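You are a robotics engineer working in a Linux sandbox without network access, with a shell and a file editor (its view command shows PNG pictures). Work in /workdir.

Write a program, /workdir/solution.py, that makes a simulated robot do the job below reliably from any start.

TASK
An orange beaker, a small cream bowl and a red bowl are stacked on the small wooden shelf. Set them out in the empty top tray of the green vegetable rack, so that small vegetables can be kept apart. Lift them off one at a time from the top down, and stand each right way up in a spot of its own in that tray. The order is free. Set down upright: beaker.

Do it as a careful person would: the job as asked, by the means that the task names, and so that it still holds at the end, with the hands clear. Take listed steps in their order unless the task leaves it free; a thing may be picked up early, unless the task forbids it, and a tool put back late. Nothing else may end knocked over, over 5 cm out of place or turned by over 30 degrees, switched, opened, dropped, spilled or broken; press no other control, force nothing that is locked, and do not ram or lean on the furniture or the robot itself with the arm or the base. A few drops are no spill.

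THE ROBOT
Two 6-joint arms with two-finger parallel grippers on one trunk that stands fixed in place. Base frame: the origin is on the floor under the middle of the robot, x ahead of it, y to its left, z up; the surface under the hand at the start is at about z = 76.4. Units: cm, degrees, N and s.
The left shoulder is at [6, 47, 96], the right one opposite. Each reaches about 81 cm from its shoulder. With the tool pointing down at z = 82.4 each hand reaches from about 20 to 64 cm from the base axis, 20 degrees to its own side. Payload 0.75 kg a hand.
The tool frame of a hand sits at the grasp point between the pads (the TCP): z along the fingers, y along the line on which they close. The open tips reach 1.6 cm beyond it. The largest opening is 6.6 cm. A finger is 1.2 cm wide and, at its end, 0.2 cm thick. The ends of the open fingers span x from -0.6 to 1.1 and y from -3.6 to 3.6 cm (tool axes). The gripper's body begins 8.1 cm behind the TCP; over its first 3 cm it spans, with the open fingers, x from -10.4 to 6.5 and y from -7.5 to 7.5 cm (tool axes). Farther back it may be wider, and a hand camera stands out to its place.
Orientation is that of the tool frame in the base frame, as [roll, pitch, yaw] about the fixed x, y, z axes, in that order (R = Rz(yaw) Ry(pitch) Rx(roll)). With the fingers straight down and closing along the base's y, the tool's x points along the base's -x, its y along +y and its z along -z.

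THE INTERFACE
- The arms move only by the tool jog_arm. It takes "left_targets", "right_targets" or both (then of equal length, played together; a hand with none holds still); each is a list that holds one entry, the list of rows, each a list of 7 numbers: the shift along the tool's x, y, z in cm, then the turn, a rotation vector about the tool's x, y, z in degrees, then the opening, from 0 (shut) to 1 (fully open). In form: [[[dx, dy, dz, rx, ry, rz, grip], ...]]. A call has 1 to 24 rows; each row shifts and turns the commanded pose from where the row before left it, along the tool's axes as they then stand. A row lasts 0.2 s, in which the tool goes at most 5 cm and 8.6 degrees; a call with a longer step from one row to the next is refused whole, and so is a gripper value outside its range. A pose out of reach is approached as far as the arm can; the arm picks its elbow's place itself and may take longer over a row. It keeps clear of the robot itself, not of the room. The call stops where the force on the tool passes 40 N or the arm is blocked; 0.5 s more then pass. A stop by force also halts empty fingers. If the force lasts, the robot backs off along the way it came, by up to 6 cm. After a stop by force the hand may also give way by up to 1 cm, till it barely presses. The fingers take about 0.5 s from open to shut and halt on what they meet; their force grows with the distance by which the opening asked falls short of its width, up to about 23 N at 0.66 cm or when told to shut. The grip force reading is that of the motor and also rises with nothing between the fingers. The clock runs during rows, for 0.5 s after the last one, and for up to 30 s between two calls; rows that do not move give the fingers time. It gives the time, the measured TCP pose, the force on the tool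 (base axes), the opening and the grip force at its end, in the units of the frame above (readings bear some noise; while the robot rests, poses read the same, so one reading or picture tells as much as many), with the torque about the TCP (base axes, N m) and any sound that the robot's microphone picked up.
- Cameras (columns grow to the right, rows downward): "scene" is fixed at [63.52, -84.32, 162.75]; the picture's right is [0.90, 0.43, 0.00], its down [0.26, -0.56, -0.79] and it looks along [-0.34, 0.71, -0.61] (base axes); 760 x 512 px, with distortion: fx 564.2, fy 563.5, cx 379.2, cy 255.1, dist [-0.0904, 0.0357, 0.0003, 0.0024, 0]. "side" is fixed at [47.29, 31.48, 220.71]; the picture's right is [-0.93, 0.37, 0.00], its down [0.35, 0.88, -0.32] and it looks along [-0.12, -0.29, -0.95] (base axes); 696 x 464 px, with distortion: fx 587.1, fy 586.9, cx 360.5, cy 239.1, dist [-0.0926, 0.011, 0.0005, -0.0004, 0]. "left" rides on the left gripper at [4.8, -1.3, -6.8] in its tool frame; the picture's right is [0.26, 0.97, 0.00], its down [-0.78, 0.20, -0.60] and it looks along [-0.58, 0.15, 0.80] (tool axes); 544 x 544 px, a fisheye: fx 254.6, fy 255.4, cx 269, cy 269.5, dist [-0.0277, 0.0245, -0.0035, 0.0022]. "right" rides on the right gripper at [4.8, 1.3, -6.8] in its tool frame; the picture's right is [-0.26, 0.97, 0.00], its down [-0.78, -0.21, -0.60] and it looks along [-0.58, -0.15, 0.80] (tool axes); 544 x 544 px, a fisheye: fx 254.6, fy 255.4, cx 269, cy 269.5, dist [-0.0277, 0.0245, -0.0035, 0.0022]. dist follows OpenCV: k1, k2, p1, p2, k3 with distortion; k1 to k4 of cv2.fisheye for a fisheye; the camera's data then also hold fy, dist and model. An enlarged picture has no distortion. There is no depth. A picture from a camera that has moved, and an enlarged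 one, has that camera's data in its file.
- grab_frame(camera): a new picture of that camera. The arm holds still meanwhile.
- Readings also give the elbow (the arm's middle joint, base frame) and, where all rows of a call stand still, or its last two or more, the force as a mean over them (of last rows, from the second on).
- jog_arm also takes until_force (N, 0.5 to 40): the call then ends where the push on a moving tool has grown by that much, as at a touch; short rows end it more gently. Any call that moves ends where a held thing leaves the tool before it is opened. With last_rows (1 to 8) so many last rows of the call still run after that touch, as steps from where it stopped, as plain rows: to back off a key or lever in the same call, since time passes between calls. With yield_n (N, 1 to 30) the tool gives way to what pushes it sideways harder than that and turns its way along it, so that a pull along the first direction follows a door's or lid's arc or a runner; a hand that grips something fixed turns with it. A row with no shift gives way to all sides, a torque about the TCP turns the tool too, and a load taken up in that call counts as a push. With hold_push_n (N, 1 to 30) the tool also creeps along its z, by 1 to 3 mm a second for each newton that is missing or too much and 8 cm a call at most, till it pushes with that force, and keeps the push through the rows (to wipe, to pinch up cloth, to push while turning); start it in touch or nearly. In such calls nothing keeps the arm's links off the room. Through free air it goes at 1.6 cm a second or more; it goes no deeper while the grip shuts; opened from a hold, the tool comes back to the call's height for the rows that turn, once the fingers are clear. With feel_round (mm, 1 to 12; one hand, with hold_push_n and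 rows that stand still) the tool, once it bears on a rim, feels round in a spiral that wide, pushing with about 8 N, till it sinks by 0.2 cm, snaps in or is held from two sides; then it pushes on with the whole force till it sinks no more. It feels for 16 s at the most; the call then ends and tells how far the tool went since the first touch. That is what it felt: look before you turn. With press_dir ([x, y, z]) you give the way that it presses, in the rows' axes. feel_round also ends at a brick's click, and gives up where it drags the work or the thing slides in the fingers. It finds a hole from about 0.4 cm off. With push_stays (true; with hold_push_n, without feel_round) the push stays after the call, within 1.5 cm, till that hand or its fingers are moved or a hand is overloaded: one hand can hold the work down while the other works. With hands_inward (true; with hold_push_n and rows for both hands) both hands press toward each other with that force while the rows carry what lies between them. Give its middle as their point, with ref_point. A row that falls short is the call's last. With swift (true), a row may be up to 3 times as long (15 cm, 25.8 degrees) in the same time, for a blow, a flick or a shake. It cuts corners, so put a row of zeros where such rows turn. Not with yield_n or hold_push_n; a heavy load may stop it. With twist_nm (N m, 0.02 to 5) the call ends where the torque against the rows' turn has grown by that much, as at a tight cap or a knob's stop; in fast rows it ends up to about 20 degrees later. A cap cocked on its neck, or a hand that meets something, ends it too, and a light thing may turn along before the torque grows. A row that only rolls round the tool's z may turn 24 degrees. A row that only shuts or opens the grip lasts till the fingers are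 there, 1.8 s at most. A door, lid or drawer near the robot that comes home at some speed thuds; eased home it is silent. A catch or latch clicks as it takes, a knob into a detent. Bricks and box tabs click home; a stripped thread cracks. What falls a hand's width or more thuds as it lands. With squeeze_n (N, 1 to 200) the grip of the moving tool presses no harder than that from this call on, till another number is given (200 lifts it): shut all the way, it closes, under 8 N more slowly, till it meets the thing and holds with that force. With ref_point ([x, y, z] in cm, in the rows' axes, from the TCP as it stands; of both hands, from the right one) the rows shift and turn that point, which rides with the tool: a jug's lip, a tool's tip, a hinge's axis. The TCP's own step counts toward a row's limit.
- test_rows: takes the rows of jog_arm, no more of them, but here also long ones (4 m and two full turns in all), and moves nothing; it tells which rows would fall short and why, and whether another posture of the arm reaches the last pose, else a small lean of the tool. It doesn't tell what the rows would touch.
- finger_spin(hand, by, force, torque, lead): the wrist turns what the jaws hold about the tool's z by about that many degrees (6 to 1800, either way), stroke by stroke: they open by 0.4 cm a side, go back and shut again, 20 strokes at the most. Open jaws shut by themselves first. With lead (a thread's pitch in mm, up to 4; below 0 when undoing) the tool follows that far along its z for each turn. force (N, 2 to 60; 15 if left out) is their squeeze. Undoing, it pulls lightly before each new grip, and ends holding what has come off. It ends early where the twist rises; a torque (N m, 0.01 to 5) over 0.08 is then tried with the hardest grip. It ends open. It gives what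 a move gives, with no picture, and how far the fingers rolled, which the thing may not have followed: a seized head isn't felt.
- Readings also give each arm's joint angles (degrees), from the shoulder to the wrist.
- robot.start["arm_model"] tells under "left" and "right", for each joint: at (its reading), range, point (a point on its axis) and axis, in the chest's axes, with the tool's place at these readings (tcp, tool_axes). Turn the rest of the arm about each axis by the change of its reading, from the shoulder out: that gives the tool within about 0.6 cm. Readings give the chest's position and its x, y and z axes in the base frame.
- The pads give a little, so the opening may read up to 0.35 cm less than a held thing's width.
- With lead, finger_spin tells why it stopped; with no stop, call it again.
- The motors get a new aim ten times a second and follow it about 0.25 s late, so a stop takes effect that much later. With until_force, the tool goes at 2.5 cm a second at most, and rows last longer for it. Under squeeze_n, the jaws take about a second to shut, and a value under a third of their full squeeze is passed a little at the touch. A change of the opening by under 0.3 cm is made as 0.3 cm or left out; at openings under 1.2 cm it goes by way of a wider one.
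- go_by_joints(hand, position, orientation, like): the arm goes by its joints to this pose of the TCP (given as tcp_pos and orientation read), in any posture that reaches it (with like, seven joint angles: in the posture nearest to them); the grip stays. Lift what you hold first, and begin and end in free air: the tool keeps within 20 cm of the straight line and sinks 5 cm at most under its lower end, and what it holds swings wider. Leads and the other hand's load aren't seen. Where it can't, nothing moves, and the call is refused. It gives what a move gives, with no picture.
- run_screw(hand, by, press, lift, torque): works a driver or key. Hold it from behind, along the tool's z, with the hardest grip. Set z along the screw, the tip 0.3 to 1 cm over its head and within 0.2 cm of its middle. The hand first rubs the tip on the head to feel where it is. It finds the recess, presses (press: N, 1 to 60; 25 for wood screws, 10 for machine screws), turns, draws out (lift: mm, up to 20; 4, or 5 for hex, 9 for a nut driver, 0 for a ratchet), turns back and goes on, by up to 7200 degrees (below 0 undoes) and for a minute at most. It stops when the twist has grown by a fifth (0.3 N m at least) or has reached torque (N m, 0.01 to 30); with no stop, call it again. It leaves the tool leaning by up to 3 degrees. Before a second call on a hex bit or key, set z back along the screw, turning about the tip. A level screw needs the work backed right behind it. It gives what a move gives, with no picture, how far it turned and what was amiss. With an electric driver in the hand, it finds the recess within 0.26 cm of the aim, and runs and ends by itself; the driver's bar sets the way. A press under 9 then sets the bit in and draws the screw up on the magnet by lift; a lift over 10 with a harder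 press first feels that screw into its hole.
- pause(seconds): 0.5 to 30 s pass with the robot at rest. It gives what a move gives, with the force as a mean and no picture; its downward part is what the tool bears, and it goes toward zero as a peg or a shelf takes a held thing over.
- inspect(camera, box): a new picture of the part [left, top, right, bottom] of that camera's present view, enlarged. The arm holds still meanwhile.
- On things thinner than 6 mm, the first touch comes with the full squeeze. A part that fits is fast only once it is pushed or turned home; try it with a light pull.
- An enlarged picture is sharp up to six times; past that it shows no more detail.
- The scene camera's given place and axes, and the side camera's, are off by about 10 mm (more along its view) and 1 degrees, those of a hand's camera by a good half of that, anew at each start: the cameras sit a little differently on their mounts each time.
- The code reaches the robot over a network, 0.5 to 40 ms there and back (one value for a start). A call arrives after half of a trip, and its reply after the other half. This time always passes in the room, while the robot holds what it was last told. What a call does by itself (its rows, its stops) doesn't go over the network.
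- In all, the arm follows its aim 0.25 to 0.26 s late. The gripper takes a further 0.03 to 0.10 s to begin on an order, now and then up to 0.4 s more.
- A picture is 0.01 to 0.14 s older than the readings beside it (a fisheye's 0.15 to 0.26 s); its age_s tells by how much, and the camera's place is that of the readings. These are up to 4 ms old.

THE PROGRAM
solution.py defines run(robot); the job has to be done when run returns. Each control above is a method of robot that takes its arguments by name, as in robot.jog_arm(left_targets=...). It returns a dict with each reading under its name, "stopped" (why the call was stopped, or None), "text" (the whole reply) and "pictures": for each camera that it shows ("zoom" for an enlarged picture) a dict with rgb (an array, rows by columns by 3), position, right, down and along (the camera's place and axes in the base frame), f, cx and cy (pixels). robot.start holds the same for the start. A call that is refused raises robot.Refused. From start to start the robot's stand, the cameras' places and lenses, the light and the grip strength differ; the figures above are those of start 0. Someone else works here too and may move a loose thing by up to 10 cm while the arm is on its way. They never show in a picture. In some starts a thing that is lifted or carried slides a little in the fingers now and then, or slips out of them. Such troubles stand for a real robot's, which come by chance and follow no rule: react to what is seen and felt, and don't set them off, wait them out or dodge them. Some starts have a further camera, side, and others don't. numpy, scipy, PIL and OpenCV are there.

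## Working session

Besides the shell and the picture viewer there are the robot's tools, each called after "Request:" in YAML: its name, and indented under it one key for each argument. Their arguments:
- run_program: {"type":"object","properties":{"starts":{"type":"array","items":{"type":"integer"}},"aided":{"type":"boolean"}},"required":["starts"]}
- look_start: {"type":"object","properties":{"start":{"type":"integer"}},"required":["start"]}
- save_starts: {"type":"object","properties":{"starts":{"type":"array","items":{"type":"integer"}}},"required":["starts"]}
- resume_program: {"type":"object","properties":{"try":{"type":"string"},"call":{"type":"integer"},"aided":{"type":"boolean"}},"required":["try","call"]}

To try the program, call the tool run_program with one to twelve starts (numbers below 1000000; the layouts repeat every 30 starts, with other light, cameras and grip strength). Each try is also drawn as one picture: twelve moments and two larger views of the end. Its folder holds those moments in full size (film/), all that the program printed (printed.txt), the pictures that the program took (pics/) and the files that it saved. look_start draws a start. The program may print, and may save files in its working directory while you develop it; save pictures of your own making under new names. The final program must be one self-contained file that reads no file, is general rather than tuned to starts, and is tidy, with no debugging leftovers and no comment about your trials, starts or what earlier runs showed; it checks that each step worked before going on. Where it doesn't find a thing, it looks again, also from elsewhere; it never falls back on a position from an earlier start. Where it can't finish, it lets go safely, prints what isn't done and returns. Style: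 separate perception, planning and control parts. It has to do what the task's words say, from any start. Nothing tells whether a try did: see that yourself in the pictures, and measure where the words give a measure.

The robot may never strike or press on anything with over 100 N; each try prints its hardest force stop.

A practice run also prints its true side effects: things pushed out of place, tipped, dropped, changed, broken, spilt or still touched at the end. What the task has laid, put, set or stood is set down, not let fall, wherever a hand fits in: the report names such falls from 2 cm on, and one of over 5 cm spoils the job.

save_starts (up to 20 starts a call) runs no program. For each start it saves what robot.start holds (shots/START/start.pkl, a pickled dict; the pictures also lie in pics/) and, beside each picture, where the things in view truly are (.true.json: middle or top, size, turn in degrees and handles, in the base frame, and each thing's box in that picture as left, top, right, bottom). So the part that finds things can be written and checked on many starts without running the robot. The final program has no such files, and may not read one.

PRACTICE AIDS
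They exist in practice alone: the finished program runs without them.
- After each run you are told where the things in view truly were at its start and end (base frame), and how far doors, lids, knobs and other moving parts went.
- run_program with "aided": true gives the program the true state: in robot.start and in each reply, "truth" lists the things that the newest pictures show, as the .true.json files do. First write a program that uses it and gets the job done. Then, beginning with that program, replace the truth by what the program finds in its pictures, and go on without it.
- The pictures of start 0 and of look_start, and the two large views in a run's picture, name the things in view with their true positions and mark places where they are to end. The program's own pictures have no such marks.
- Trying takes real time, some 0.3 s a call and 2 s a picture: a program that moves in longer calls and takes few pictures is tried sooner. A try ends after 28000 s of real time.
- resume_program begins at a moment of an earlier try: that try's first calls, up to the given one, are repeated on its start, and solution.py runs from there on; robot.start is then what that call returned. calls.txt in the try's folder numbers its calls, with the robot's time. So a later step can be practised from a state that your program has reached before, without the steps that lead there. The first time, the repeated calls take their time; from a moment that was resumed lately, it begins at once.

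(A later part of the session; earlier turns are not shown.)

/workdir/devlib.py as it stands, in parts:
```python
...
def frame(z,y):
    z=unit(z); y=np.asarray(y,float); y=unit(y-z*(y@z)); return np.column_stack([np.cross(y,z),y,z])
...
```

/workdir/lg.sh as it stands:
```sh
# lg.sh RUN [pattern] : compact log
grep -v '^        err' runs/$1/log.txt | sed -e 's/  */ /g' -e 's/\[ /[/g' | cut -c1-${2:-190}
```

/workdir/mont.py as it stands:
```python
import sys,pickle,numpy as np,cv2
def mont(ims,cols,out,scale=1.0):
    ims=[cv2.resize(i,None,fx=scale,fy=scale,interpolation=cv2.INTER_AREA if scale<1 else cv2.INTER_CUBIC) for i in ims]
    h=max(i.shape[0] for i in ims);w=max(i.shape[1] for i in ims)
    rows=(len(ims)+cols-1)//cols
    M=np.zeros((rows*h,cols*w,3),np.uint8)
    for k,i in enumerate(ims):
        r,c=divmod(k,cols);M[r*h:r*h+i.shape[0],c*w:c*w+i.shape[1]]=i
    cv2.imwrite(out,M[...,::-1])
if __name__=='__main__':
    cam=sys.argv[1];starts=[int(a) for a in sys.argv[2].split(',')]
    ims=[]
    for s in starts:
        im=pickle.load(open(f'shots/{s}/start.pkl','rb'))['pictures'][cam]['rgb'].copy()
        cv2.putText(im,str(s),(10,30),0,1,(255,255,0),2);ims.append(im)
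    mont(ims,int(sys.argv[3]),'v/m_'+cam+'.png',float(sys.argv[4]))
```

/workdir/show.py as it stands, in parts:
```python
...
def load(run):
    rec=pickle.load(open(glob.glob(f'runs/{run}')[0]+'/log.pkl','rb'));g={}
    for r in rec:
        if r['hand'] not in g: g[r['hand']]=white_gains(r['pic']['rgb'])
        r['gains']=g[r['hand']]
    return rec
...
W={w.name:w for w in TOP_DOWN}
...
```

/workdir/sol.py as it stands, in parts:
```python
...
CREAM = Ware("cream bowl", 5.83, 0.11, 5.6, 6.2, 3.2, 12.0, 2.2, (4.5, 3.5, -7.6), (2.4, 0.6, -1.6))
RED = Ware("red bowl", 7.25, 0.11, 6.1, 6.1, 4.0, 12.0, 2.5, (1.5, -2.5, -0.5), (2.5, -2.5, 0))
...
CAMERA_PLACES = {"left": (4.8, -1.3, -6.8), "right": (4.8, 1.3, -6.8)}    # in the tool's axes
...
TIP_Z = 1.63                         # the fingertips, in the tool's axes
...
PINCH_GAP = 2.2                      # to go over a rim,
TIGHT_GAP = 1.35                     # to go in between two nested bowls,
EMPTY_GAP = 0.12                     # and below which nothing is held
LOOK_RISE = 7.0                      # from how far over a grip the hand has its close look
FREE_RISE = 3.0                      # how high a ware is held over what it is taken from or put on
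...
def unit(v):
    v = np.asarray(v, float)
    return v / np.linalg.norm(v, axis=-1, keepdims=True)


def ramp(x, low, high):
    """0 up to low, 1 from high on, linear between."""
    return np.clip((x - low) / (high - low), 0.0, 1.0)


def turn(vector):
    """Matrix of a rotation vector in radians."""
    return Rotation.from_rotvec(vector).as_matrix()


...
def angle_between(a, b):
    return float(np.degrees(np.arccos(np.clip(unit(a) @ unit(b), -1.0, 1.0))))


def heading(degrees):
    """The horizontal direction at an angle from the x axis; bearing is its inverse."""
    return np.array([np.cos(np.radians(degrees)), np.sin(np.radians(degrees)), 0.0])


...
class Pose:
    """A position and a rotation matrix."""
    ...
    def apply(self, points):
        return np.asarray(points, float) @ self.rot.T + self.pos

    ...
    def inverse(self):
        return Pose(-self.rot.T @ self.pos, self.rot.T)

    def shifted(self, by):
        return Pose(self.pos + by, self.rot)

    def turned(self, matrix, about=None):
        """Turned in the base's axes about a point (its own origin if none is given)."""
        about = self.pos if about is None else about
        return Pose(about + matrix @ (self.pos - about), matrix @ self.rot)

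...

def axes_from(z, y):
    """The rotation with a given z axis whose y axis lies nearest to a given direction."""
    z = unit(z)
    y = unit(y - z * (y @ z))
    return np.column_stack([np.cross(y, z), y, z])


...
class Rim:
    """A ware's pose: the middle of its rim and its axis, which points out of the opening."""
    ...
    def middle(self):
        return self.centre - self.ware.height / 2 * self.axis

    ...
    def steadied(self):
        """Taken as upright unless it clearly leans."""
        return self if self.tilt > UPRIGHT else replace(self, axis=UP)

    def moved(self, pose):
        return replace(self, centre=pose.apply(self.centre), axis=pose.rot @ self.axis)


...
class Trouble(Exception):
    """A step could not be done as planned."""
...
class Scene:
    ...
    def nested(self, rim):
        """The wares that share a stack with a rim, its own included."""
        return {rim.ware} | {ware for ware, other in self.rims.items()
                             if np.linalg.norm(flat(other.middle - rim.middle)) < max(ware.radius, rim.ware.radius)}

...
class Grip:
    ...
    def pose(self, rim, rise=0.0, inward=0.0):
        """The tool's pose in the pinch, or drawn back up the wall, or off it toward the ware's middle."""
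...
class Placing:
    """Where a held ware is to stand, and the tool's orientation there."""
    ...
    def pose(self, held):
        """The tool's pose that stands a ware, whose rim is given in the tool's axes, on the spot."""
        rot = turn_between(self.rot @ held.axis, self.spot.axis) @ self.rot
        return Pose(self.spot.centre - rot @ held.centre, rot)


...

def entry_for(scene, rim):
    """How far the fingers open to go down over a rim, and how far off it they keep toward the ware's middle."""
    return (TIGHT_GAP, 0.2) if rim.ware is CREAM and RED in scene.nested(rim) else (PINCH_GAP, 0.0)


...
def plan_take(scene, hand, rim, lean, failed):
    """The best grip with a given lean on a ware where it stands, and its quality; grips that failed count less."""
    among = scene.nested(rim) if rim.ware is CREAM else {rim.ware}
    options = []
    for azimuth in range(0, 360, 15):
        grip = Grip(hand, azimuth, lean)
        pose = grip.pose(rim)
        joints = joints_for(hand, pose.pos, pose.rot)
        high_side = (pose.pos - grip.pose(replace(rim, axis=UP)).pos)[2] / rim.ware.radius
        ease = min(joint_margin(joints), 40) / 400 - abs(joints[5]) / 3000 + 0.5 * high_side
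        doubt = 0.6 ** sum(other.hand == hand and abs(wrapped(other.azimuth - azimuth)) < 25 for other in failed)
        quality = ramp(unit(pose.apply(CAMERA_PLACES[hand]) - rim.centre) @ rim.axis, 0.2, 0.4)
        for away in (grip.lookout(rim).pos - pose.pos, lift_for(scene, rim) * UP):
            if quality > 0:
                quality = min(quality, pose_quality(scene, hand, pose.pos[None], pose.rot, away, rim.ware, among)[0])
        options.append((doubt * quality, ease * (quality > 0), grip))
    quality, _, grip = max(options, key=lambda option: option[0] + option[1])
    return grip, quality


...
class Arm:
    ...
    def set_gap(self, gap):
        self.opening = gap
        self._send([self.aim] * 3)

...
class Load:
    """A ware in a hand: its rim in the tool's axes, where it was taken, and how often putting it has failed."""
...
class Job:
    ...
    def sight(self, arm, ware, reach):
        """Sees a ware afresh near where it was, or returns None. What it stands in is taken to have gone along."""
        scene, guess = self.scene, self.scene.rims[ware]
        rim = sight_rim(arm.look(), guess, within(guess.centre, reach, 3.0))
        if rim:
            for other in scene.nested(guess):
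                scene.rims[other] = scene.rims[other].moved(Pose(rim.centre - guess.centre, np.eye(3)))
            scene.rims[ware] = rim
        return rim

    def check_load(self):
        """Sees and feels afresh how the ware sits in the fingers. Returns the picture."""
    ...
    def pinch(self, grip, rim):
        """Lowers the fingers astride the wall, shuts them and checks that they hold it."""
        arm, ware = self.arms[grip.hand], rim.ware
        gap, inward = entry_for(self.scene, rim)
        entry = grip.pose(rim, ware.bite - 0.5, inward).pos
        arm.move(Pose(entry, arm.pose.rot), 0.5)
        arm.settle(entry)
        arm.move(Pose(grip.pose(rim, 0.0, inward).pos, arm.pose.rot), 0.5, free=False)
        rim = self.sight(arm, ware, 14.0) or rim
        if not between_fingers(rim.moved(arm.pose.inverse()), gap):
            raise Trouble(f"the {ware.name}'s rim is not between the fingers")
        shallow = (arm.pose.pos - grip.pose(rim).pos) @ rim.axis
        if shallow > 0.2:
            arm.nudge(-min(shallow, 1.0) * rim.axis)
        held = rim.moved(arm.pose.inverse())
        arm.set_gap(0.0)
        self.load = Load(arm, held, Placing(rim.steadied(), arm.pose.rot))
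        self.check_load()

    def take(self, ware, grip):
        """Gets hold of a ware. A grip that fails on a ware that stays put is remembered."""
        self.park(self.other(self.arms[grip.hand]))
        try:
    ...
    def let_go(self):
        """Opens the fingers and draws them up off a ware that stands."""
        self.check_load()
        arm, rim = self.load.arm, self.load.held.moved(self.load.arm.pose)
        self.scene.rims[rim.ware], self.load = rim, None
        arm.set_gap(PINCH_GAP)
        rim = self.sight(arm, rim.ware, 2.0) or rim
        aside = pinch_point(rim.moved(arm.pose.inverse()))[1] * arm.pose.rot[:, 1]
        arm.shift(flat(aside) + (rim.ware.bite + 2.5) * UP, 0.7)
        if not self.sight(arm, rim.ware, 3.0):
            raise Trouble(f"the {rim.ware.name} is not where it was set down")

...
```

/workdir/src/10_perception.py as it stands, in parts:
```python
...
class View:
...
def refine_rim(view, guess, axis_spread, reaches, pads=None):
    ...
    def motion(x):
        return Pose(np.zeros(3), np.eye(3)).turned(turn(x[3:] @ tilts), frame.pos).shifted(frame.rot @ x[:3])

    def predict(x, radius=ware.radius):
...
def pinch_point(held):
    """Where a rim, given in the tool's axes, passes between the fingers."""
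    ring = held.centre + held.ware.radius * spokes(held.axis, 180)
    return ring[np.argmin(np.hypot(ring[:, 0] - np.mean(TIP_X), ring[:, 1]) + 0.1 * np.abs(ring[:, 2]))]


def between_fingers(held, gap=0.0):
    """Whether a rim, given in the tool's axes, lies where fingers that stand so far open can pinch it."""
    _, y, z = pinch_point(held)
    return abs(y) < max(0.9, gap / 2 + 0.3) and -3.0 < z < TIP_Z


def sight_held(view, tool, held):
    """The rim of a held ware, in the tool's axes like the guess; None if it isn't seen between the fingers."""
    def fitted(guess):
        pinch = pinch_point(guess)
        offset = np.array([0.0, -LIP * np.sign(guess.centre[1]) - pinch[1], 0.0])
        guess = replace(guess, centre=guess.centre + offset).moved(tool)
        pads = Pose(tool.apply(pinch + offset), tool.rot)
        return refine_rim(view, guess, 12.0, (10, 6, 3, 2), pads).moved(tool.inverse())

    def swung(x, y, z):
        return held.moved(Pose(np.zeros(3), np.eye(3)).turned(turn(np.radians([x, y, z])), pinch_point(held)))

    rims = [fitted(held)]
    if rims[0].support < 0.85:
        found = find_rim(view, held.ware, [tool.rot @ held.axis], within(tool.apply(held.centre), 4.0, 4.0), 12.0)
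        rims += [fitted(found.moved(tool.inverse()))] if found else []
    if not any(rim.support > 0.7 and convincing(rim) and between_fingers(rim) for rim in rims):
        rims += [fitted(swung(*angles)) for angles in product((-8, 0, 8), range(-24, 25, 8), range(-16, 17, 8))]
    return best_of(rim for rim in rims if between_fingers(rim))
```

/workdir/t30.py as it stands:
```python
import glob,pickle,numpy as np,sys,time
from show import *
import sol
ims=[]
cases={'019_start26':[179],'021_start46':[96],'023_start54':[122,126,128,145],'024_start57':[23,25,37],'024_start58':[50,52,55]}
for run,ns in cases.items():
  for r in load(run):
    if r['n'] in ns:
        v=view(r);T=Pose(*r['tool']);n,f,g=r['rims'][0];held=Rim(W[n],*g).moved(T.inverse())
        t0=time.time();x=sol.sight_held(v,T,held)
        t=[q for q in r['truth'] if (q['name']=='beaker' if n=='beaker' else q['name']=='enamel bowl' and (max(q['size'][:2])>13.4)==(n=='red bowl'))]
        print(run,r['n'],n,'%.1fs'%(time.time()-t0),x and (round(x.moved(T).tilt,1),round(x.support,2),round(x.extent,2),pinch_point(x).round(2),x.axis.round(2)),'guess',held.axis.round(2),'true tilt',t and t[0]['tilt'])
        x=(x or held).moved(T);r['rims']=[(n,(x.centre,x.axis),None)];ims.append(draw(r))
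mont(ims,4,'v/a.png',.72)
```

View /workdir/v/a.png

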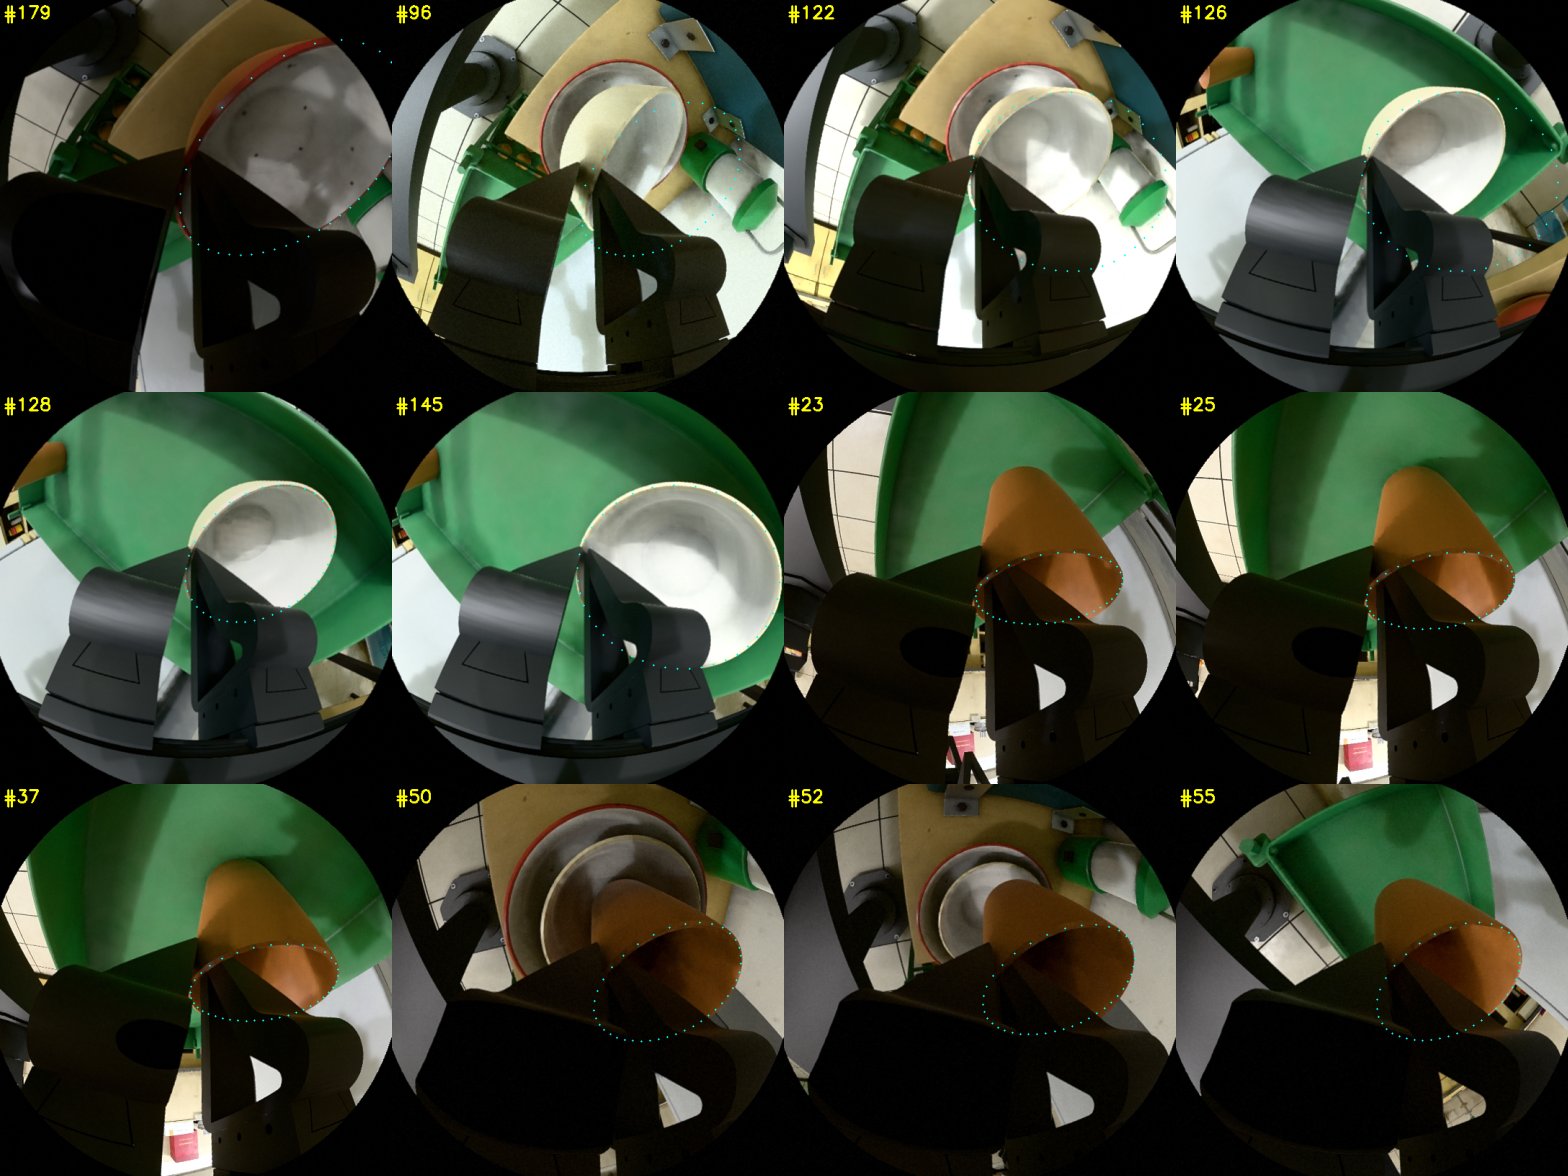

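```bash
cd /workdir && sh lg.sh 023_start54 170 | awk '/PLAN cream/{c++} c==2' | grep -v grab_frame | cut -c1-160 | head -64
```

```text
PLAN cream bowl Grip(hand='left', azimuth=210, lean=-10)
 #108 t133 left rows 19 p [33.24 14.91 99.43] gap 1.37 gf 0.0 F [1.4 -1.5 5.2] 
 RIM cream bowl [37.82 18.29 92.61] tilt 2.0 sup 0.96 ext 0.82 pinch [0.15 -1.31 6.56] [-0.17 0.25 -0.95] true [38.4 17.9 90. ] tilt 0
 #110 t135 left rows 5 p [32.61 14.81 95.86] gap 1.37 gf 0.1 F [1.3 -2.3 6.8] 
 RIM cream bowl [37.89 18.33 92.53] tilt 1.7 sup 0.98 ext 0.68 pinch [0.51 0.04 3.16] [-0.17 0.2 -0.97] true [38.4 17.9 90. ] tilt 0
 #112 t136 left rows 2 p [32.74 15.01 95.68] gap 1.37 gf 0.0 F [2. -1.6 2.5] 
 #113 t138 left rows 5 p [32.98 14.83 94.34] gap 1.37 gf 1.3 F [-0.4 -3.9 11.5] 
 #114 t138 left rows 2 p [32.89 15.03 93.88] gap 1.37 gf 1.4 F [0.1 -4.9 9.8] 
 #115 t139 left rows 2 p [33.02 15.22 93.75] gap 1.37 gf 0.7 F [-2.4 -1.4 7.5] 
 #116 t141 left rows 5 p [33.31 15.36 92.29] gap 1.37 gf 0.0 F [-0.4 -2.9 6.9] 
 RIM cream bowl [37.3 18.65 93.16] tilt 24.7 sup 0.86 ext 0.57 pinch [0.48 -0.42 1.31] [-0.08 -0.23 -0.97] true [38.8 18.4 90.9] tilt 28
 #118 t142 left rows 1 p [33.74 15.6 91.37] gap 1.37 gf 0.0 F [0.6 -2.1 6.4] 
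 #119 t143 left rows 3 p [33.81 15.56 91.3 ] gap 0.54 gf 32.9 F [0. -4. 8.8] 
 RIM cream bowl [37.63 18.67 92.94] tilt 34.9 sup 0.83 ext 0.48 pinch [0.53 -0.19 1.55] [-0.07 -0.4 -0.91] true [39.3 18.5 91. ] tilt 35
 #121 t147 left rows 14 p [33.91 15.94 99.84] gap 0.22 gf 32.4 F [-0.3 -0.2 -9.4] 
 RIM cream bowl NONE [39.2, 18.3, 95.6]
 TRAY [41.81 -25.8 76.3 ] 88.1 [-4.23 -1.57 0. ] 100.8
 RIM beaker [42.19 -45.62 86. ] tilt 0.3 sup 1.00 ext 1.00 pinch [2.56 -15.2 23.36] [-0.12 -0.01 -0.99] true [43.1 -45.5 81.4] tilt 0
PUT (array([36.43, -7.61, 81.9 ]), -0.26)
 #124 t153 left rows 24 p [36.79 -6.87 95.12] gap 0.22 gf 33.0 F [-14. 24.3 -4.7] 
 #125 t155 left rows 5 p [37.33 -9.99 91.71] gap 0.22 gf 33.7 F [-9.1 18. -1.2] 
 RIM cream bowl NONE [36.7, -8.0, 84.8]
 TRAY [42.42 -25.34 76.31] 92.9 [1.08 -1.77 0. ] 36.8
 RIM beaker NONE [43.1, -45.5, 81.4]
 #127 t157 left rows 9 p [37.62 -12.6 87.02] gap 0.22 gf 32.7 F [-12.2 26.2 1.6] 
 RIM cream bowl NONE [36.9, -10.3, 80.4]
 #129 t158 left rows 1 p [37.57 -12.76 86.94] gap 0.22 gf 32.0 F [11.2 -19.3 10.4] 
 #130 t159 left rows 1 p [37.58 -12.81 86.91] gap 0.22 gf 33.2 F [8.5 -16.3 11.2] 
 #131 t160 left rows 1 p [37.58 -12.94 86.82] gap 0.25 gf 33.5 F [13.2 -24.2 11.9] 
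 #132 t161 left rows 1 p [37.6 -13.04 86.77] gap 0.25 gf 32.7 F [13. -23. 12.8] 
 #133 t162 left rows 1 p [37.54 -13.08 86.68] gap 0.25 gf 32.5 F [5.2 -10.9 10.3] 
 #134 t162 left rows 1 p [37.55 -13.11 86.65] gap 0.25 gf 33.2 F [8.4 -16. 12.8] 
 #135 t163 left rows 1 p [37.57 -13.14 86.62] gap 0.25 gf 32.9 F [5.3 -10.7 12.4] 
 #136 t164 left rows 1 p [37.38 -12.8 84.92] gap 0.36 gf 33.4 F [-1.9 3.5 6.5] 
 #137 t165 left rows 1 p [37.34 -12.68 84.4 ] gap 0.4 gf 33.2 F [3.7 -9.2 6.7] 
 #138 t165 left rows 1 p [37.34 -12.7 84.22] gap 0.4 gf 33.1 F [0.1 -0.2 6.3] 
 #139 t166 left rows 1 p [37.28 -12.6 83.63] gap 0.43 gf 32.8 F [2.8 -8.9 6.5] 
 #140 t167 left rows 1 p [37.3 -12.6 83.4] gap 0.43 gf 32.7 F [4.6 -9.4 6.5] 
 #141 t168 left rows 1 p [37.32 -12.68 83.23] gap 0.32 gf 33.2 F [7.1 -15.7 8.1] 
 #142 t168 left rows 1 p [37.34 -12.73 83.2 ] gap 0.32 gf 32.9 F [5.6 -10.4 8.1] 
 #143 t169 left rows 1 p [37.36 -12.75 83.21] gap 0.32 gf 33.1 F [-2.8 5. 8.1] 
 #144 t170 left rows 1 p [37.35 -12.74 83.21] gap 0.32 gf 33.1 F [-10.7 21.2 4. ] 
 RIM cream bowl NONE [35.7, -8.0, 79.3]
 #146 t171 left rows 3 p [37.26 -12.59 82.67] gap 2.23 gf 0.1 F [-3.3 5.4 2.6] 
 RIM cream bowl [35.33 -7.84 82.02] tilt 2.1 sup 1.00 ext 0.67 pinch [0.46 -0.42 0.89] [-0.1 -0.4 -0.91] true [35.7 -7.9 79.2] tilt 0
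 #148 t174 left rows 8 p [37. -12.64 86.73] gap 2.23 gf 0.1 F [-13.5 26.8 -2.2] 
 RIM cream bowl [35.16 -7.83 82.05] tilt 2.4 sup 1.00 ext 0.58 pinch [0.6 1.15 4.59] [-0.1 -0.39 -0.92] true [35.7 -7.9 79.2] tilt 0
```

```bash
cd /workdir && cat > t31.py <<'E'
import glob,pickle,numpy as np,sys
from show import *
out={}
for d in sorted(glob.glob('runs/01[59]*')+glob.glob('runs/02[0-4]*')):
    try: rec=pickle.load(open(d+'/log.pkl','rb'))
    except Exception: continue
    for i in range(2,len(rec)):
        a,b,c=rec[i-2:i+1]
        if c['gap']<0.7 and 1.2<b['gap']<2.4 and a['hand']==b['hand']==c['hand'] and a['rims'] and b['rims'] and c['rims']:
            n=c['rims'][0][0];fa,fb,fc=(x['rims'][0][1] for x in(a,b,c))
            pz=lambda f,r:pinch_point(Rim(W[n],f[0],f[1]).moved(Pose(*r['tool']).inverse()))[2] if f else np.nan
            tip=angle_between(fa[1],fb[1]) if fa and fb else np.nan
            tip2=angle_between(fa[1],fc[1]) if fa and fc else np.nan
            out.setdefault(n+(' nested' if b['gap']<1.6 else ''),[]).append((tip,pz(fb,b),tip2,pz(fc,c),d[5:]))
for k,v in out.items():
    A=np.array([x[:4] for x in v]);print(k,len(v),'nan',np.isnan(A).sum(0))
    for j,t in enumerate(('tip pre','z pre','tip post','z post')): print('  ',t,np.nanpercentile(A[:,j],[0,10,50,90,100]).round(1),[(v[i][4],round(v[i][j],1)) for i in np.argsort(-np.nan_to_num(A[:,j],nan=-9))[:4]])
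E
python3 t31.py | sed 's/np.float64//g'
```

```text
beaker 94 nan [0 0 1 1]
   tip pre [0.1 0.3 0.6 2.  4.6] [('015_start18', 4.6), ('020_start14', 2.7), ('019_start36', 2.4), ('021_start48', 2.2)]
   z pre [-1.2 -1.1 -0.8 -0.6 -0.4] [('019_start31', (-0.4)), ('023_start53', (-0.5)), ('021_start11', (-0.5)), ('019_start34', (-0.5))]
   tip post [0.2 0.8 2.  4.7 7.1] [('015_start28', 7.1), ('024_start57', 6.1), ('015_start26', 6.0), ('019_start26', 5.9)]
   z post [-1.6 -1.1 -0.9 -0.7 -0.1] [('024_start59', (-0.1)), ('020_start11', (-0.5)), ('023_start55', (-0.5)), ('023_start55', (-0.6))]
cream bowl nested 46 nan [1 1 1 1]
   tip pre [ 0.2  1.   2.9  5.8 26.2] [('023_start54', 26.2), ('024_start58', 8.4), ('015_start30', 7.7), ('019_start36', 6.5)]
   z pre [-1.3 -0.6 -0.4 -0.1  1.3] [('023_start54', (1.3)), ('015_start30', (0.5)), ('019_start39', (0.0)), ('019_start32', (-0.0))]
   tip post [ 0.1  0.7  3.4  6.3 36.5] [('023_start54', 36.5), ('015_start30', 11.4), ('024_start58', 10.2), ('019_start36', 7.3)]
   z post [-1.4 -0.9 -0.6 -0.2  1.5] [('023_start54', (1.5)), ('015_start34', (0.1)), ('015_start30', (-0.1)), ('019_start39', (-0.2))]
red bowl 44 nan [0 0 1 1]
   tip pre [0.  0.1 0.2 0.4 0.5] [('015_start27', 0.5), ('021_start48', 0.4), ('022_start49', 0.4), ('015_start18', 0.4)]
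   z pre [-1.2 -0.9 -0.8 -0.6 -0.4] [('015_start32', (-0.4)), ('015_start35', (-0.5)), ('022_start50', (-0.6)), ('015_start34', (-0.6))]
   tip post [0.1 1.1 1.7 3.5 4.8] [('015_start36', 4.8), ('021_start45', 4.2), ('019_start36', 4.0), ('019_start39', 3.7)]
   z post [-1.1 -0.7 -0.4 -0.3 -0.1] [('021_start45', (-0.1)), ('019_start39', (-0.2)), ('015_start26', (-0.2)), ('024_start59', (-0.2))]
cream bowl 34 nan [0 0 0 0]
   tip pre [0.  0.1 0.2 0.4 0.5] [('015_start34', 0.5), ('022_start50', 0.5), ('015_start28', 0.4), ('019_start32', 0.4)]
   z pre [-0.7 -0.6 -0.5 -0.3 -0.2] [('019_start34', (-0.2)), ('015_start27', (-0.2)), ('015_start28', (-0.3)), ('020_start22', (-0.3))]
   tip post [0.1 0.3 0.7 1.6 2.3] [('019_start34', 2.3), ('015_start26', 1.9), ('015_start35', 1.7), ('015_start29', 1.7)]
   z post [-0.6 -0.6 -0.5 -0.3 -0.2] [('015_start29', (-0.2)), ('021_start11', (-0.3)), ('015_start35', (-0.3)), ('015_start32', (-0.3))]
```

```bash
cd /workdir && python3 - <<'E'
def sub(f,pairs):
    p='src/'+f;s=open(p).read()
    for a,b in pairs:
        assert s.count(a)==1,(f,s.count(a),a)
        s=s.replace(a,b)
    open(p,'w').write(s)
sub('00_head.py',[
('''LOOK_RISE = 7.0 ''','''LEAST_BITE = 0.9                     # a ware held less far under its rim is not lifted
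LOOK_RISE = 7.0 ''')])
sub('10_perception.py',[
('''    def fitted(guess):
        pinch = pinch_point(guess)
''','''    def fitted(guess):
        pinch = pinch_point(guess)
'''),
('''    """The rim of a held ware, in the tool's axes like the guess; None if it isn't seen between the fingers."""
''','''    """The rim of a held ware, in the tool's axes like the guess; None if it isn't seen between the fingers.

    Where the guess doesn't fit, the ware may have slid or swung between the pads.
    """
'''),
('''        return held.moved(Pose(np.zeros(3), np.eye(3)).turned(turn(np.radians([x, y, z])), pinch_point(held)))
''','''        return held.moved(NO_MOTION.turned(turn(np.radians([x, y, z])), pinch_point(held)))
'''),
('''        return Pose(np.zeros(3), np.eye(3)).turned(turn(x[3:] @ tilts), frame.pos).shifted(frame.rot @ x[:3])
''','''        return NO_MOTION.turned(turn(x[3:] @ tilts), frame.pos).shifted(frame.rot @ x[:3])
'''),
])
sub('00_head.py',[
('''def axes_from(z, y):''','''NO_MOTION = Pose(np.zeros(3), np.eye(3))


def axes_from(z, y):''')])
sub('20_planning.py',[
('''def entry_for(scene, rim):
    """How far the fingers open to go down over a rim, and how far off it they keep toward the ware's middle."""
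    return (TIGHT_GAP, 0.2) if rim.ware is CREAM and RED in scene.nested(rim) else (PINCH_GAP, 0.0)
''','''def hemmed_in(scene, rim):
    """Whether a rim lies so close inside another that a finger only just fits between them."""
    return rim.ware is CREAM and RED in scene.nested(rim)


def entry_for(scene, rim):
    """How far the fingers open to go down over a rim, and how far off it they keep toward the ware's middle."""
    return (TIGHT_GAP, 0.2) if hemmed_in(scene, rim) else (PINCH_GAP, 0.0)


def slot_quality(scene, rim, azimuth):
    """How good, up to 1, the room is for the outer finger on one side of a rim."""
    if not hemmed_in(scene, rim):
        return 1.0
    width = RED.radius - CREAM.radius + (scene.rims[RED].centre - rim.centre) @ heading(azimuth)
    return 0.2 + 0.8 * ramp(width, 0.7, 1.25)
'''),
('''    among = scene.nested(rim) if rim.ware is CREAM else {rim.ware}
''','''    among = scene.nested(rim) if hemmed_in(scene, rim) else {rim.ware}
'''),
('''        quality = ramp(unit(pose.apply(CAMERA_PLACES[hand]) - rim.centre) @ rim.axis, 0.2, 0.4)
''','''        looks_in = ramp(unit(pose.apply(CAMERA_PLACES[hand]) - rim.centre) @ rim.axis, 0.2, 0.4)
        quality = min(looks_in, slot_quality(scene, rim, azimuth))
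'''),
])
sub('40_job.py',[
('''scene.rims[other].moved(Pose(rim.centre - guess.centre, np.eye(3)))''','''scene.rims[other].moved(NO_MOTION.shifted(rim.centre - guess.centre))'''),
('''        rim = self.sight(arm, ware, 14.0) or rim
        if not between_fingers(rim.moved(arm.pose.inverse()), gap):
''','''        axis, rim = rim.axis, self.sight(arm, ware, 14.0) or rim
        if angle_between(axis, rim.axis) > 15:
            raise Trouble(f"the {ware.name} has tipped as the fingers came down")
        if not between_fingers(rim.moved(arm.pose.inverse()), gap):
'''),
('''        self.load = Load(arm, held, Placing(rim.steadied(), arm.pose.rot))
        self.check_load()
''','''        self.load = Load(arm, held, Placing(rim.steadied(), arm.pose.rot))
        self.check_load()
        if TIP_Z - pinch_point(self.load.held)[2] < LEAST_BITE:
            self.let_go()
            raise Trouble(f"the fingers had too little of the {ware.name}")
'''),
('''        arm.set_gap(PINCH_GAP)
''','''        arm.set_gap(entry_for(self.scene, rim)[0])
'''),
])
E
sh build.sh; awk 'length>120' sol.py; python3 t30.py | cut -c1-120 | tail -3
python3 q.py "[dict(ware='cream',rise=6.5,tilt=15,dir=0,off=[-2,0,0]),dict(ware='cream',rise=3,tilt=10,dir=90,off=[-0.7,-0.5,0]),dict(ware='beaker',nth=1,rise=8,tilt=55,dir=0),dict(ware='cream',rise=7,tilt=-25,dir=90,off=[-2,-2,0])]"; cp dev_drop.py solution.py
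```

```text
024_start58 50 beaker 2.3s (10.9, 0.89, 0.34, array([ 0.45, -0.16, -1.01]), array([-0.08,  0.08, -0.99])) guess [ 0.03  
024_start58 52 beaker 2.2s (14.0, 0.67, 0.26, array([ 0.46, -0.29, -0.97]), array([-0.18,  0.09, -0.98])) guess [ 0.03  
024_start58 55 beaker 2.2s (16.0, 0.85, 0.33, array([ 0.47, -0.17, -0.87]), array([-0.06,  0.1 , -0.99])) guess [ 0.03  
```

Request:
run_program:
  starts: [60,61,62,63]
  aided: true

```text
start 60: the program ran to its end; ended at 239 s after 202 calls; force stops 0; side effects: none; picture: runs/026_start60/film.png
truly, at the start (base frame, cm): beaker middle [39.0, 13.0, 92.9], turned -90.0 degrees; top vegetable tray top [42.0, -31.0, 76.4], turned -90.0 degrees; enamel bowl middle [39.0, 13.0, 90.0], turned -90.0 degrees; enamel bowl middle [39.0, 13.0, 89.5], turned -90.0 degrees; meter key enter middle [53.6, 22.5, 125.4], slid to -0.0 (shut 0.0, open 0.3); orange lantern button middle [37.6, 36.0, 104.9], slid to -0.0 (shut 0.0, open 0.3); rechargeable lantern middle [42.0, 36.0, 111.8], turned -90.0 degrees; kitchen light switch middle [57.8, 10.0, 130.0], turned to 50.0 degrees (shut 0.0, open 50.0); meter key nine middle [53.6, 22.5, 129.1], slid to -0.0 (shut 0.0, open 0.3); meter key zero middle [53.6, 26.0, 125.4], slid to -0.0 (shut 0.0, open 0.3); green lantern button middle [50.1, 20.5, 89.5], slid to -0.0 (shut 0.0, open 0.3); rechargeable lantern middle [54.5, 20.5, 96.4], turned -90.0 degrees; meter key six middle [53.6, 22.5, 132.8], slid to -0.0 (shut 0.0, open 0.3); meter key eight middle [53.6, 26.0, 129.1], slid to -0.0 (shut 0.0, open 0.3); meter key clear middle [53.6, 29.5, 125.4], slid to -0.0 (shut 0.0, open 0.3); meter key three middle [53.6, 22.5, 136.5], slid to -0.0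 (shut 0.0, open 0.3)
truly, at the end (base frame, cm): beaker middle [41.9, -50.2, 81.4], turned 156.0 degrees; top vegetable tray top [42.0, -31.0, 76.4], turned -90.0 degrees; enamel bowl middle [43.2, -35.8, 79.2], turned 152.0 degrees; enamel bowl middle [42.0, -17.0, 79.4], turned -115.0 degrees; orange lantern button middle [37.6, 36.0, 104.9], slid to -0.0 (shut 0.0, open 0.3); rechargeable lantern middle [42.0, 36.0, 111.8], turned -90.0 degrees; meter key zero middle [53.6, 26.0, 125.4], slid to -0.0 (shut 0.0, open 0.3); meter key clear middle [53.6, 29.5, 125.4], slid to -0.0 (shut 0.0, open 0.3); meter key enter middle [53.6, 22.5, 125.4], slid to -0.0 (shut 0.0, open 0.3); meter key eight middle [53.6, 26.0, 129.1], slid to -0.0 (shut 0.0, open 0.3); meter key nine middle [53.6, 22.5, 129.1], slid to -0.0 (shut 0.0, open 0.3); meter key six middle [53.6, 22.5, 132.8], slid to -0.0 (shut 0.0, open 0.3); meter key two middle [53.6, 26.0, 136.5], slid to -0.0 (shut 0.0, open 0.3); meter key one middle [53.6, 29.5, 136.5], slid to -0.0 (shut 0.0, open 0.3); meter key three middle [53.6, 22.5, 136.5], slid to -0.0 (shut 0.0, open 0.3); green lantern button middle [50.1, 20.5, 89.5], slid to -0.0 (shut 0.0, open 0.3)
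truly, parts that move: meter key enter slides from 0 (shut) to 3 (open) mm: -0 at the start, -0 to -0 on the way, -0 at the end; orange lantern button slides from 0 (shut) to 3 (open) mm: -0 at the start, -0 to -0 on the way, -0 at the end; kitchen light switch turns from 0 (shut) to 50 (open) degrees: 50 at the start, 50 to 50 on the way, 50 at the end; meter key nine slides from 0 (shut) to 3 (open) mm: -0 at the start, -0 to -0 on the way, -0 at the end; meter key zero slides from 0 (shut) to 3 (open) mm: -0 at the start, -0 to -0 on the way, -0 at the end; green lantern button slides from 0 (shut) to 3 (open) mm: -0 at the start, -0 to -0 on the way, -0 at the end; meter key six slides from 0 (shut) to 3 (open) mm: -0 at the start, -0 to -0 on the way, -0 at the end; meter key eight slides from 0 (shut) to 3 (open) mm: -0 at the start, -0 to -0 on the way, -0 at the end
scenario {'ware': 'cream', 'rise': 3, 'tilt': 10, 'dir': 90, 'off': [-0.7, -0.5, 0]}
Trouble: the cream bowl is not in the hand
Done.

start 61: the program ran to its end; ended at 254 s after 217 calls; force stops 0; side effects: none; picture: runs/026_start61/film.png
truly, at the start (base frame, cm): beaker middle [39.0, 23.0, 92.9], turned -90.0 degrees; top vegetable tray top [42.0, -21.0, 76.4], turned -90.0 degrees; enamel bowl middle [39.0, 23.0, 90.0], turned -90.0 degrees; enamel bowl middle [39.0, 23.0, 89.5], turned -90.0 degrees; kitchen light switch middle [57.8, 20.0, 130.0], turned to 50.0 degrees (shut 0.0, open 50.0); meter key enter middle [53.6, 32.5, 125.4], slid to -0.0 (shut 0.0, open 0.3); meter key nine middle [53.6, 32.5, 129.1], slid to -0.0 (shut 0.0, open 0.3); orange lantern button middle [37.6, 46.0, 104.9], slid to -0.0 (shut 0.0, open 0.3); green lantern button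 middle [50.1, 30.5, 89.5], slid to -0.0 (shut 0.0, open 0.3); meter key zero middle [53.6, 36.0, 125.4], slid to -0.0 (shut 0.0, open 0.3); rechargeable lantern middle [42.0, 46.0, 111.8], turned -90.0 degrees; rechargeable lantern middle [54.5, 30.5, 96.4], turned -90.0 degrees; meter key six middle [53.6, 32.5, 132.8], slid to -0.0 (shut 0.0, open 0.3); meter key eight middle [53.6, 36.0, 129.1], slid to -0.0 (shut 0.0, open 0.3); meter key clear middle [53.6, 39.5, 125.4], slid to -0.0 (shut 0.0, open 0.3); meter key three middle [53.6, 32.5, 136.5], slid to -0.0 (shut 0.0, open 0.3)
truly, at the end (base frame, cm): beaker middle [42.7, -40.5, 81.4], turned -92.0 degrees; top vegetable tray top [42.0, -21.0, 76.4], turned -90.0 degrees; enamel bowl middle [42.7, -26.1, 79.2], turned -135.0 degrees; enamel bowl middle [44.2, -6.4, 79.4], turned -129.0 degrees; rechargeable lantern middle [42.0, 46.0, 111.8], turned -90.0 degrees; meter key enter middle [53.6, 32.5, 125.4], slid to -0.0 (shut 0.0, open 0.3); meter key zero middle [53.6, 36.0, 125.4], slid to -0.0 (shut 0.0, open 0.3); meter key nine middle [53.6, 32.5, 129.1], slid to -0.0 (shut 0.0, open 0.3); meter key clear middle [53.6, 39.5, 125.4], slid to -0.0 (shut 0.0, open 0.3); meter key eight middle [53.6, 36.0, 129.1], slid to -0.0 (shut 0.0, open 0.3); meter key six middle [53.6, 32.5, 132.8], slid to -0.0 (shut 0.0, open 0.3); meter key seven middle [53.6, 39.5, 129.1], slid to -0.0 (shut 0.0, open 0.3); meter key five middle [53.6, 36.0, 132.8], slid to -0.0 (shut 0.0, open 0.3); meter key four middle [53.6, 39.5, 132.8], slid to -0.0 (shut 0.0, open 0.3); meter key three middle [53.6, 32.5, 136.5], slid to -0.0 (shut 0.0, open 0.3); green lantern button middle [50.1, 30.5, 89.5], slid to -0.0 (shut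 0.0, open 0.3)
truly, parts that move: kitchen light switch turns from 0 (shut) to 50 (open) degrees: 50 at the start, 50 to 50 on the way, 50 at the end; meter key enter slides from 0 (shut) to 3 (open) mm: -0 at the start, -0 to -0 on the way, -0 at the end; meter key nine slides from 0 (shut) to 3 (open) mm: -0 at the start, -0 to -0 on the way, -0 at the end; orange lantern button slides from 0 (shut) to 3 (open) mm: -0 at the start, -0 to -0 on the way, -0 at the end; green lantern button slides from 0 (shut) to 3 (open) mm: -0 at the start, -0 to -0 on the way, -0 at the end; meter key zero slides from 0 (shut) to 3 (open) mm: -0 at the start, -0 to -0 on the way, -0 at the end; meter key six slides from 0 (shut) to 3 (open) mm: -0 at the start, -0 to -0 on the way, -0 at the end; meter key eight slides from 0 (shut) to 3 (open) mm: -0 at the start, -0 to -0 on the way, -0 at the end
scenario {'ware': 'cream', 'rise': 7, 'tilt': -25, 'dir': 90, 'off': [-2, -2, 0]}
Trouble: the cream bowl is not in the hand
Moved: the cream bowl is no longer where its grip was planned
Done.

start 62: the program ran to its end; ended at 272 s after 229 calls; force stops 6, the hardest at 40 N; side effects: none; picture: runs/026_start62/film.png
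truly, at the start (base frame, cm): beaker middle [39.0, 18.0, 92.9], turned -90.0 degrees; top vegetable tray top [42.0, -26.0, 76.4], turned -90.0 degrees; enamel bowl middle [39.0, 18.0, 90.0], turned -90.0 degrees; enamel bowl middle [39.0, 18.0, 89.5], turned -90.0 degrees; orange lantern button middle [37.6, 41.0, 104.9], slid to -0.0 (shut 0.0, open 0.3); meter key enter middle [53.6, 27.5, 125.4], slid to -0.0 (shut 0.0, open 0.3); rechargeable lantern middle [42.0, 41.0, 111.8], turned -90.0 degrees; kitchen light switch middle [57.8, 15.0, 130.0], turned to 50.0 degrees (shut 0.0, open 50.0); meter key nine middle [53.6, 27.5, 129.1], slid to -0.0 (shut 0.0, open 0.3); meter key zero middle [53.6, 31.0, 125.4], slid to -0.0 (shut 0.0, open 0.3); green lantern button middle [50.1, 25.5, 89.5], slid to -0.0 (shut 0.0, open 0.3); rechargeable lantern middle [54.5, 25.5, 96.4], turned -90.0 degrees; meter key six middle [53.6, 27.5, 132.8], slid to -0.0 (shut 0.0, open 0.3); meter key eight middle [53.6, 31.0, 129.1], slid to -0.0 (shut 0.0, open 0.3); meter key clear middle [53.6, 34.5, 125.4], slid to -0.0 (shut 0.0, open 0.3); meter key five middle [53.6, 31.0, 132.8], slid to -0.0 (shut 0.0, open 0.3)
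truly, at the end (base frame, cm): beaker middle [42.6, -45.0, 81.4], turned -172.0 degrees; top vegetable tray top [42.0, -26.0, 76.4], turned -90.0 degrees; enamel bowl middle [41.8, -31.7, 79.2], turned 164.0 degrees; enamel bowl middle [43.4, -13.2, 79.4], turned -176.0 degrees; orange lantern button middle [37.6, 41.0, 104.9], slid to -0.0 (shut 0.0, open 0.3); rechargeable lantern middle [42.0, 41.0, 111.8], turned -90.0 degrees; meter key enter middle [53.6, 27.5, 125.4], slid to -0.0 (shut 0.0, open 0.3); meter key zero middle [53.6, 31.0, 125.4], slid to -0.0 (shut 0.0, open 0.3); meter key clear middle [53.6, 34.5, 125.4], slid to -0.0 (shut 0.0, open 0.3); meter key nine middle [53.6, 27.5, 129.1], slid to -0.0 (shut 0.0, open 0.3); meter key eight middle [53.6, 31.0, 129.1], slid to -0.0 (shut 0.0, open 0.3); meter key seven middle [53.6, 34.5, 129.1], slid to -0.0 (shut 0.0, open 0.3); meter key six middle [53.6, 27.5, 132.8], slid to -0.0 (shut 0.0, open 0.3); meter key five middle [53.6, 31.0, 132.8], slid to -0.0 (shut 0.0, open 0.3); meter key four middle [53.6, 34.5, 132.8], slid to -0.0 (shut 0.0, open 0.3); meter key three middle [53.6, 27.5, 136.5], slid to -0.0 (shut 0.0, open 0.3)
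truly, parts that move: orange lantern button slides from 0 (shut) to 3 (open) mm: -0 at the start, -0 to -0 on the way, -0 at the end; meter key enter slides from 0 (shut) to 3 (open) mm: -0 at the start, -0 to -0 on the way, -0 at the end; kitchen light switch turns from 0 (shut) to 50 (open) degrees: 50 at the start, 50 to 50 on the way, 50 at the end; meter key nine slides from 0 (shut) to 3 (open) mm: -0 at the start, -0 to -0 on the way, -0 at the end; meter key zero slides from 0 (shut) to 3 (open) mm: -0 at the start, -0 to -0 on the way, -0 at the end; green lantern button slides from 0 (shut) to 3 (open) mm: -0 at the start, -0 to -0 on the way, -0 at the end; meter key six slides from 0 (shut) to 3 (open) mm: -0 at the start, -0 to -0 on the way, -0 at the end; meter key eight slides from 0 (shut) to 3 (open) mm: -0 at the start, -0 to -0 on the way, -0 at the end
scenario {'ware': 'beaker', 'nth': 1, 'rise': 8, 'tilt': 55, 'dir': 0}
Trouble: the left hand fell short of its aim
Trouble: the beaker is not where it was
Trouble: stopped in row 2 (right hand): the force on the tool passed its limit at 40 N (the readings are from after the stop); the commanded pose is now the measured one
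Trouble: stopped in row 3 (right hand): the force on the tool passed its limit at 40 N (the readings are from after the stop); the commanded pose is now the measured one
Trouble: stopped in row 3 (right hand): the force on the tool passed its limit at 40 N (the readings are from after the stop); the commanded pose is now the measured one
Trouble: stopped in row 3 (right hand): the force on the tool passed its limit at 40 N (the readings are from after the stop); the commanded pose is now the measured one
Trouble: stopped in row 3 (right hand): the force on the tool passed its limit at 40 N (the readings are from after the stop); the commanded pose is now the measured one
Trouble: stopped in row 3 (right hand): the force on the tool passed its limit at 40 N (the readings are from after the stop); the commanded pose is now the measured one
Done.

start 63: the program ran to its end; ended at 228 s after 182 calls; force stops 0; side effects: none; picture: runs/026_start63/film.png
truly, at the start (base frame, cm): beaker middle [39.0, 13.0, 92.9], turned -90.0 degrees; top vegetable tray top [42.0, -31.0, 76.4], turned -90.0 degrees; enamel bowl middle [39.0, 13.0, 90.0], turned -90.0 degrees; enamel bowl middle [39.0, 13.0, 89.5], turned -90.0 degrees; orange lantern button middle [37.6, 36.0, 104.9], slid to -0.0 (shut 0.0, open 0.3); rechargeable lantern middle [42.0, 36.0, 111.8], turned -90.0 degrees; battery charge switch middle [31.8, 51.0, 93.0], turned to -0.0 degrees (shut 0.0, open 50.0); backup power switch middle [31.8, 57.0, 93.0], turned to -0.0 degrees (shut 0.0, open 50.0); meter key clear middle [53.6, 29.5, 125.4], slid to -0.0 (shut 0.0, open 0.3); meter key seven middle [53.6, 29.5, 129.1], slid to -0.0 (shut 0.0, open 0.3); meter key zero middle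 [53.6, 26.0, 125.4], slid to -0.0 (shut 0.0, open 0.3); geyser thermostat middle [53.9, 70.0, 108.5], turned to 70.0 degrees (shut 0.0, open 140.0); meter key four middle [53.6, 29.5, 132.8], slid to -0.0 (shut 0.0, open 0.3); meter key eight middle [53.6, 26.0, 129.1], slid to -0.0 (shut 0.0, open 0.3); meter key enter middle [53.6, 22.5, 125.4], slid to -0.0 (shut 0.0, open 0.3); meter key five middle [53.6, 26.0, 132.8], slid to -0.0 (shut 0.0, open 0.3)
truly, at the end (base frame, cm): beaker middle [41.5, -51.1, 81.4], turned -175.0 degrees; top vegetable tray top [42.0, -31.0, 76.4], turned -90.0 degrees; enamel bowl middle [42.0, -34.7, 79.2], turned -163.0 degrees; enamel bowl middle [41.1, -15.6, 79.4], turned -115.0 degrees; orange lantern button middle [37.6, 36.0, 104.9], slid to -0.0 (shut 0.0, open 0.3); rechargeable lantern middle [42.0, 36.0, 111.8], turned -90.0 degrees; meter key zero middle [53.6, 26.0, 125.4], slid to -0.0 (shut 0.0, open 0.3); meter key clear middle [53.6, 29.5, 125.4], slid to -0.0 (shut 0.0, open 0.3); meter key enter middle [53.6, 22.5, 125.4], slid to -0.0 (shut 0.0, open 0.3); meter key eight middle [53.6, 26.0, 129.1], slid to -0.0 (shut 0.0, open 0.3); meter key seven middle [53.6, 29.5, 129.1], slid to -0.0 (shut 0.0, open 0.3); meter key nine middle [53.6, 22.5, 129.1], slid to -0.0 (shut 0.0, open 0.3); meter key five middle [53.6, 26.0, 132.8], slid to -0.0 (shut 0.0, open 0.3); meter key four middle [53.6, 29.5, 132.8], slid to -0.0 (shut 0.0, open 0.3); meter key six middle [53.6, 22.5, 132.8], slid to -0.0 (shut 0.0, open 0.3); meter key two middle [53.6, 26.0, 136.5], slid to -0.0 (shut 0.0, open 0.3)
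truly, parts that move: orange lantern button slides from 0 (shut) to 3 (open) mm: -0 at the start, -0 to -0 on the way, -0 at the end; battery charge switch turns from 0 (shut) to 50 (open) degrees: -0 at the start, -0 to -0 on the way, -0 at the end; backup power switch turns from 0 (shut) to 50 (open) degrees: -0 at the start, -0 to -0 on the way, -0 at the end; meter key clear slides from 0 (shut) to 3 (open) mm: -0 at the start, -0 to -0 on the way, -0 at the end; meter key seven slides from 0 (shut) to 3 (open) mm: -0 at the start, -0 to -0 on the way, -0 at the end; meter key zero slides from 0 (shut) to 3 (open) mm: -0 at the start, -0 to -0 on the way, -0 at the end; geyser thermostat turns from 0 (shut) to 140 (open) degrees: 70 at the start, 70 to 70 on the way, 70 at the end; meter key four slides from 0 (shut) to 3 (open) mm: -0 at the start, -0 to -0 on the way, -0 at the end
scenario {'ware': 'cream', 'rise': 6.5, 'tilt': 15, 'dir': 0, 'off': [-2, 0, 0]}
Trouble: the cream bowl is not in the hand
Done.
```

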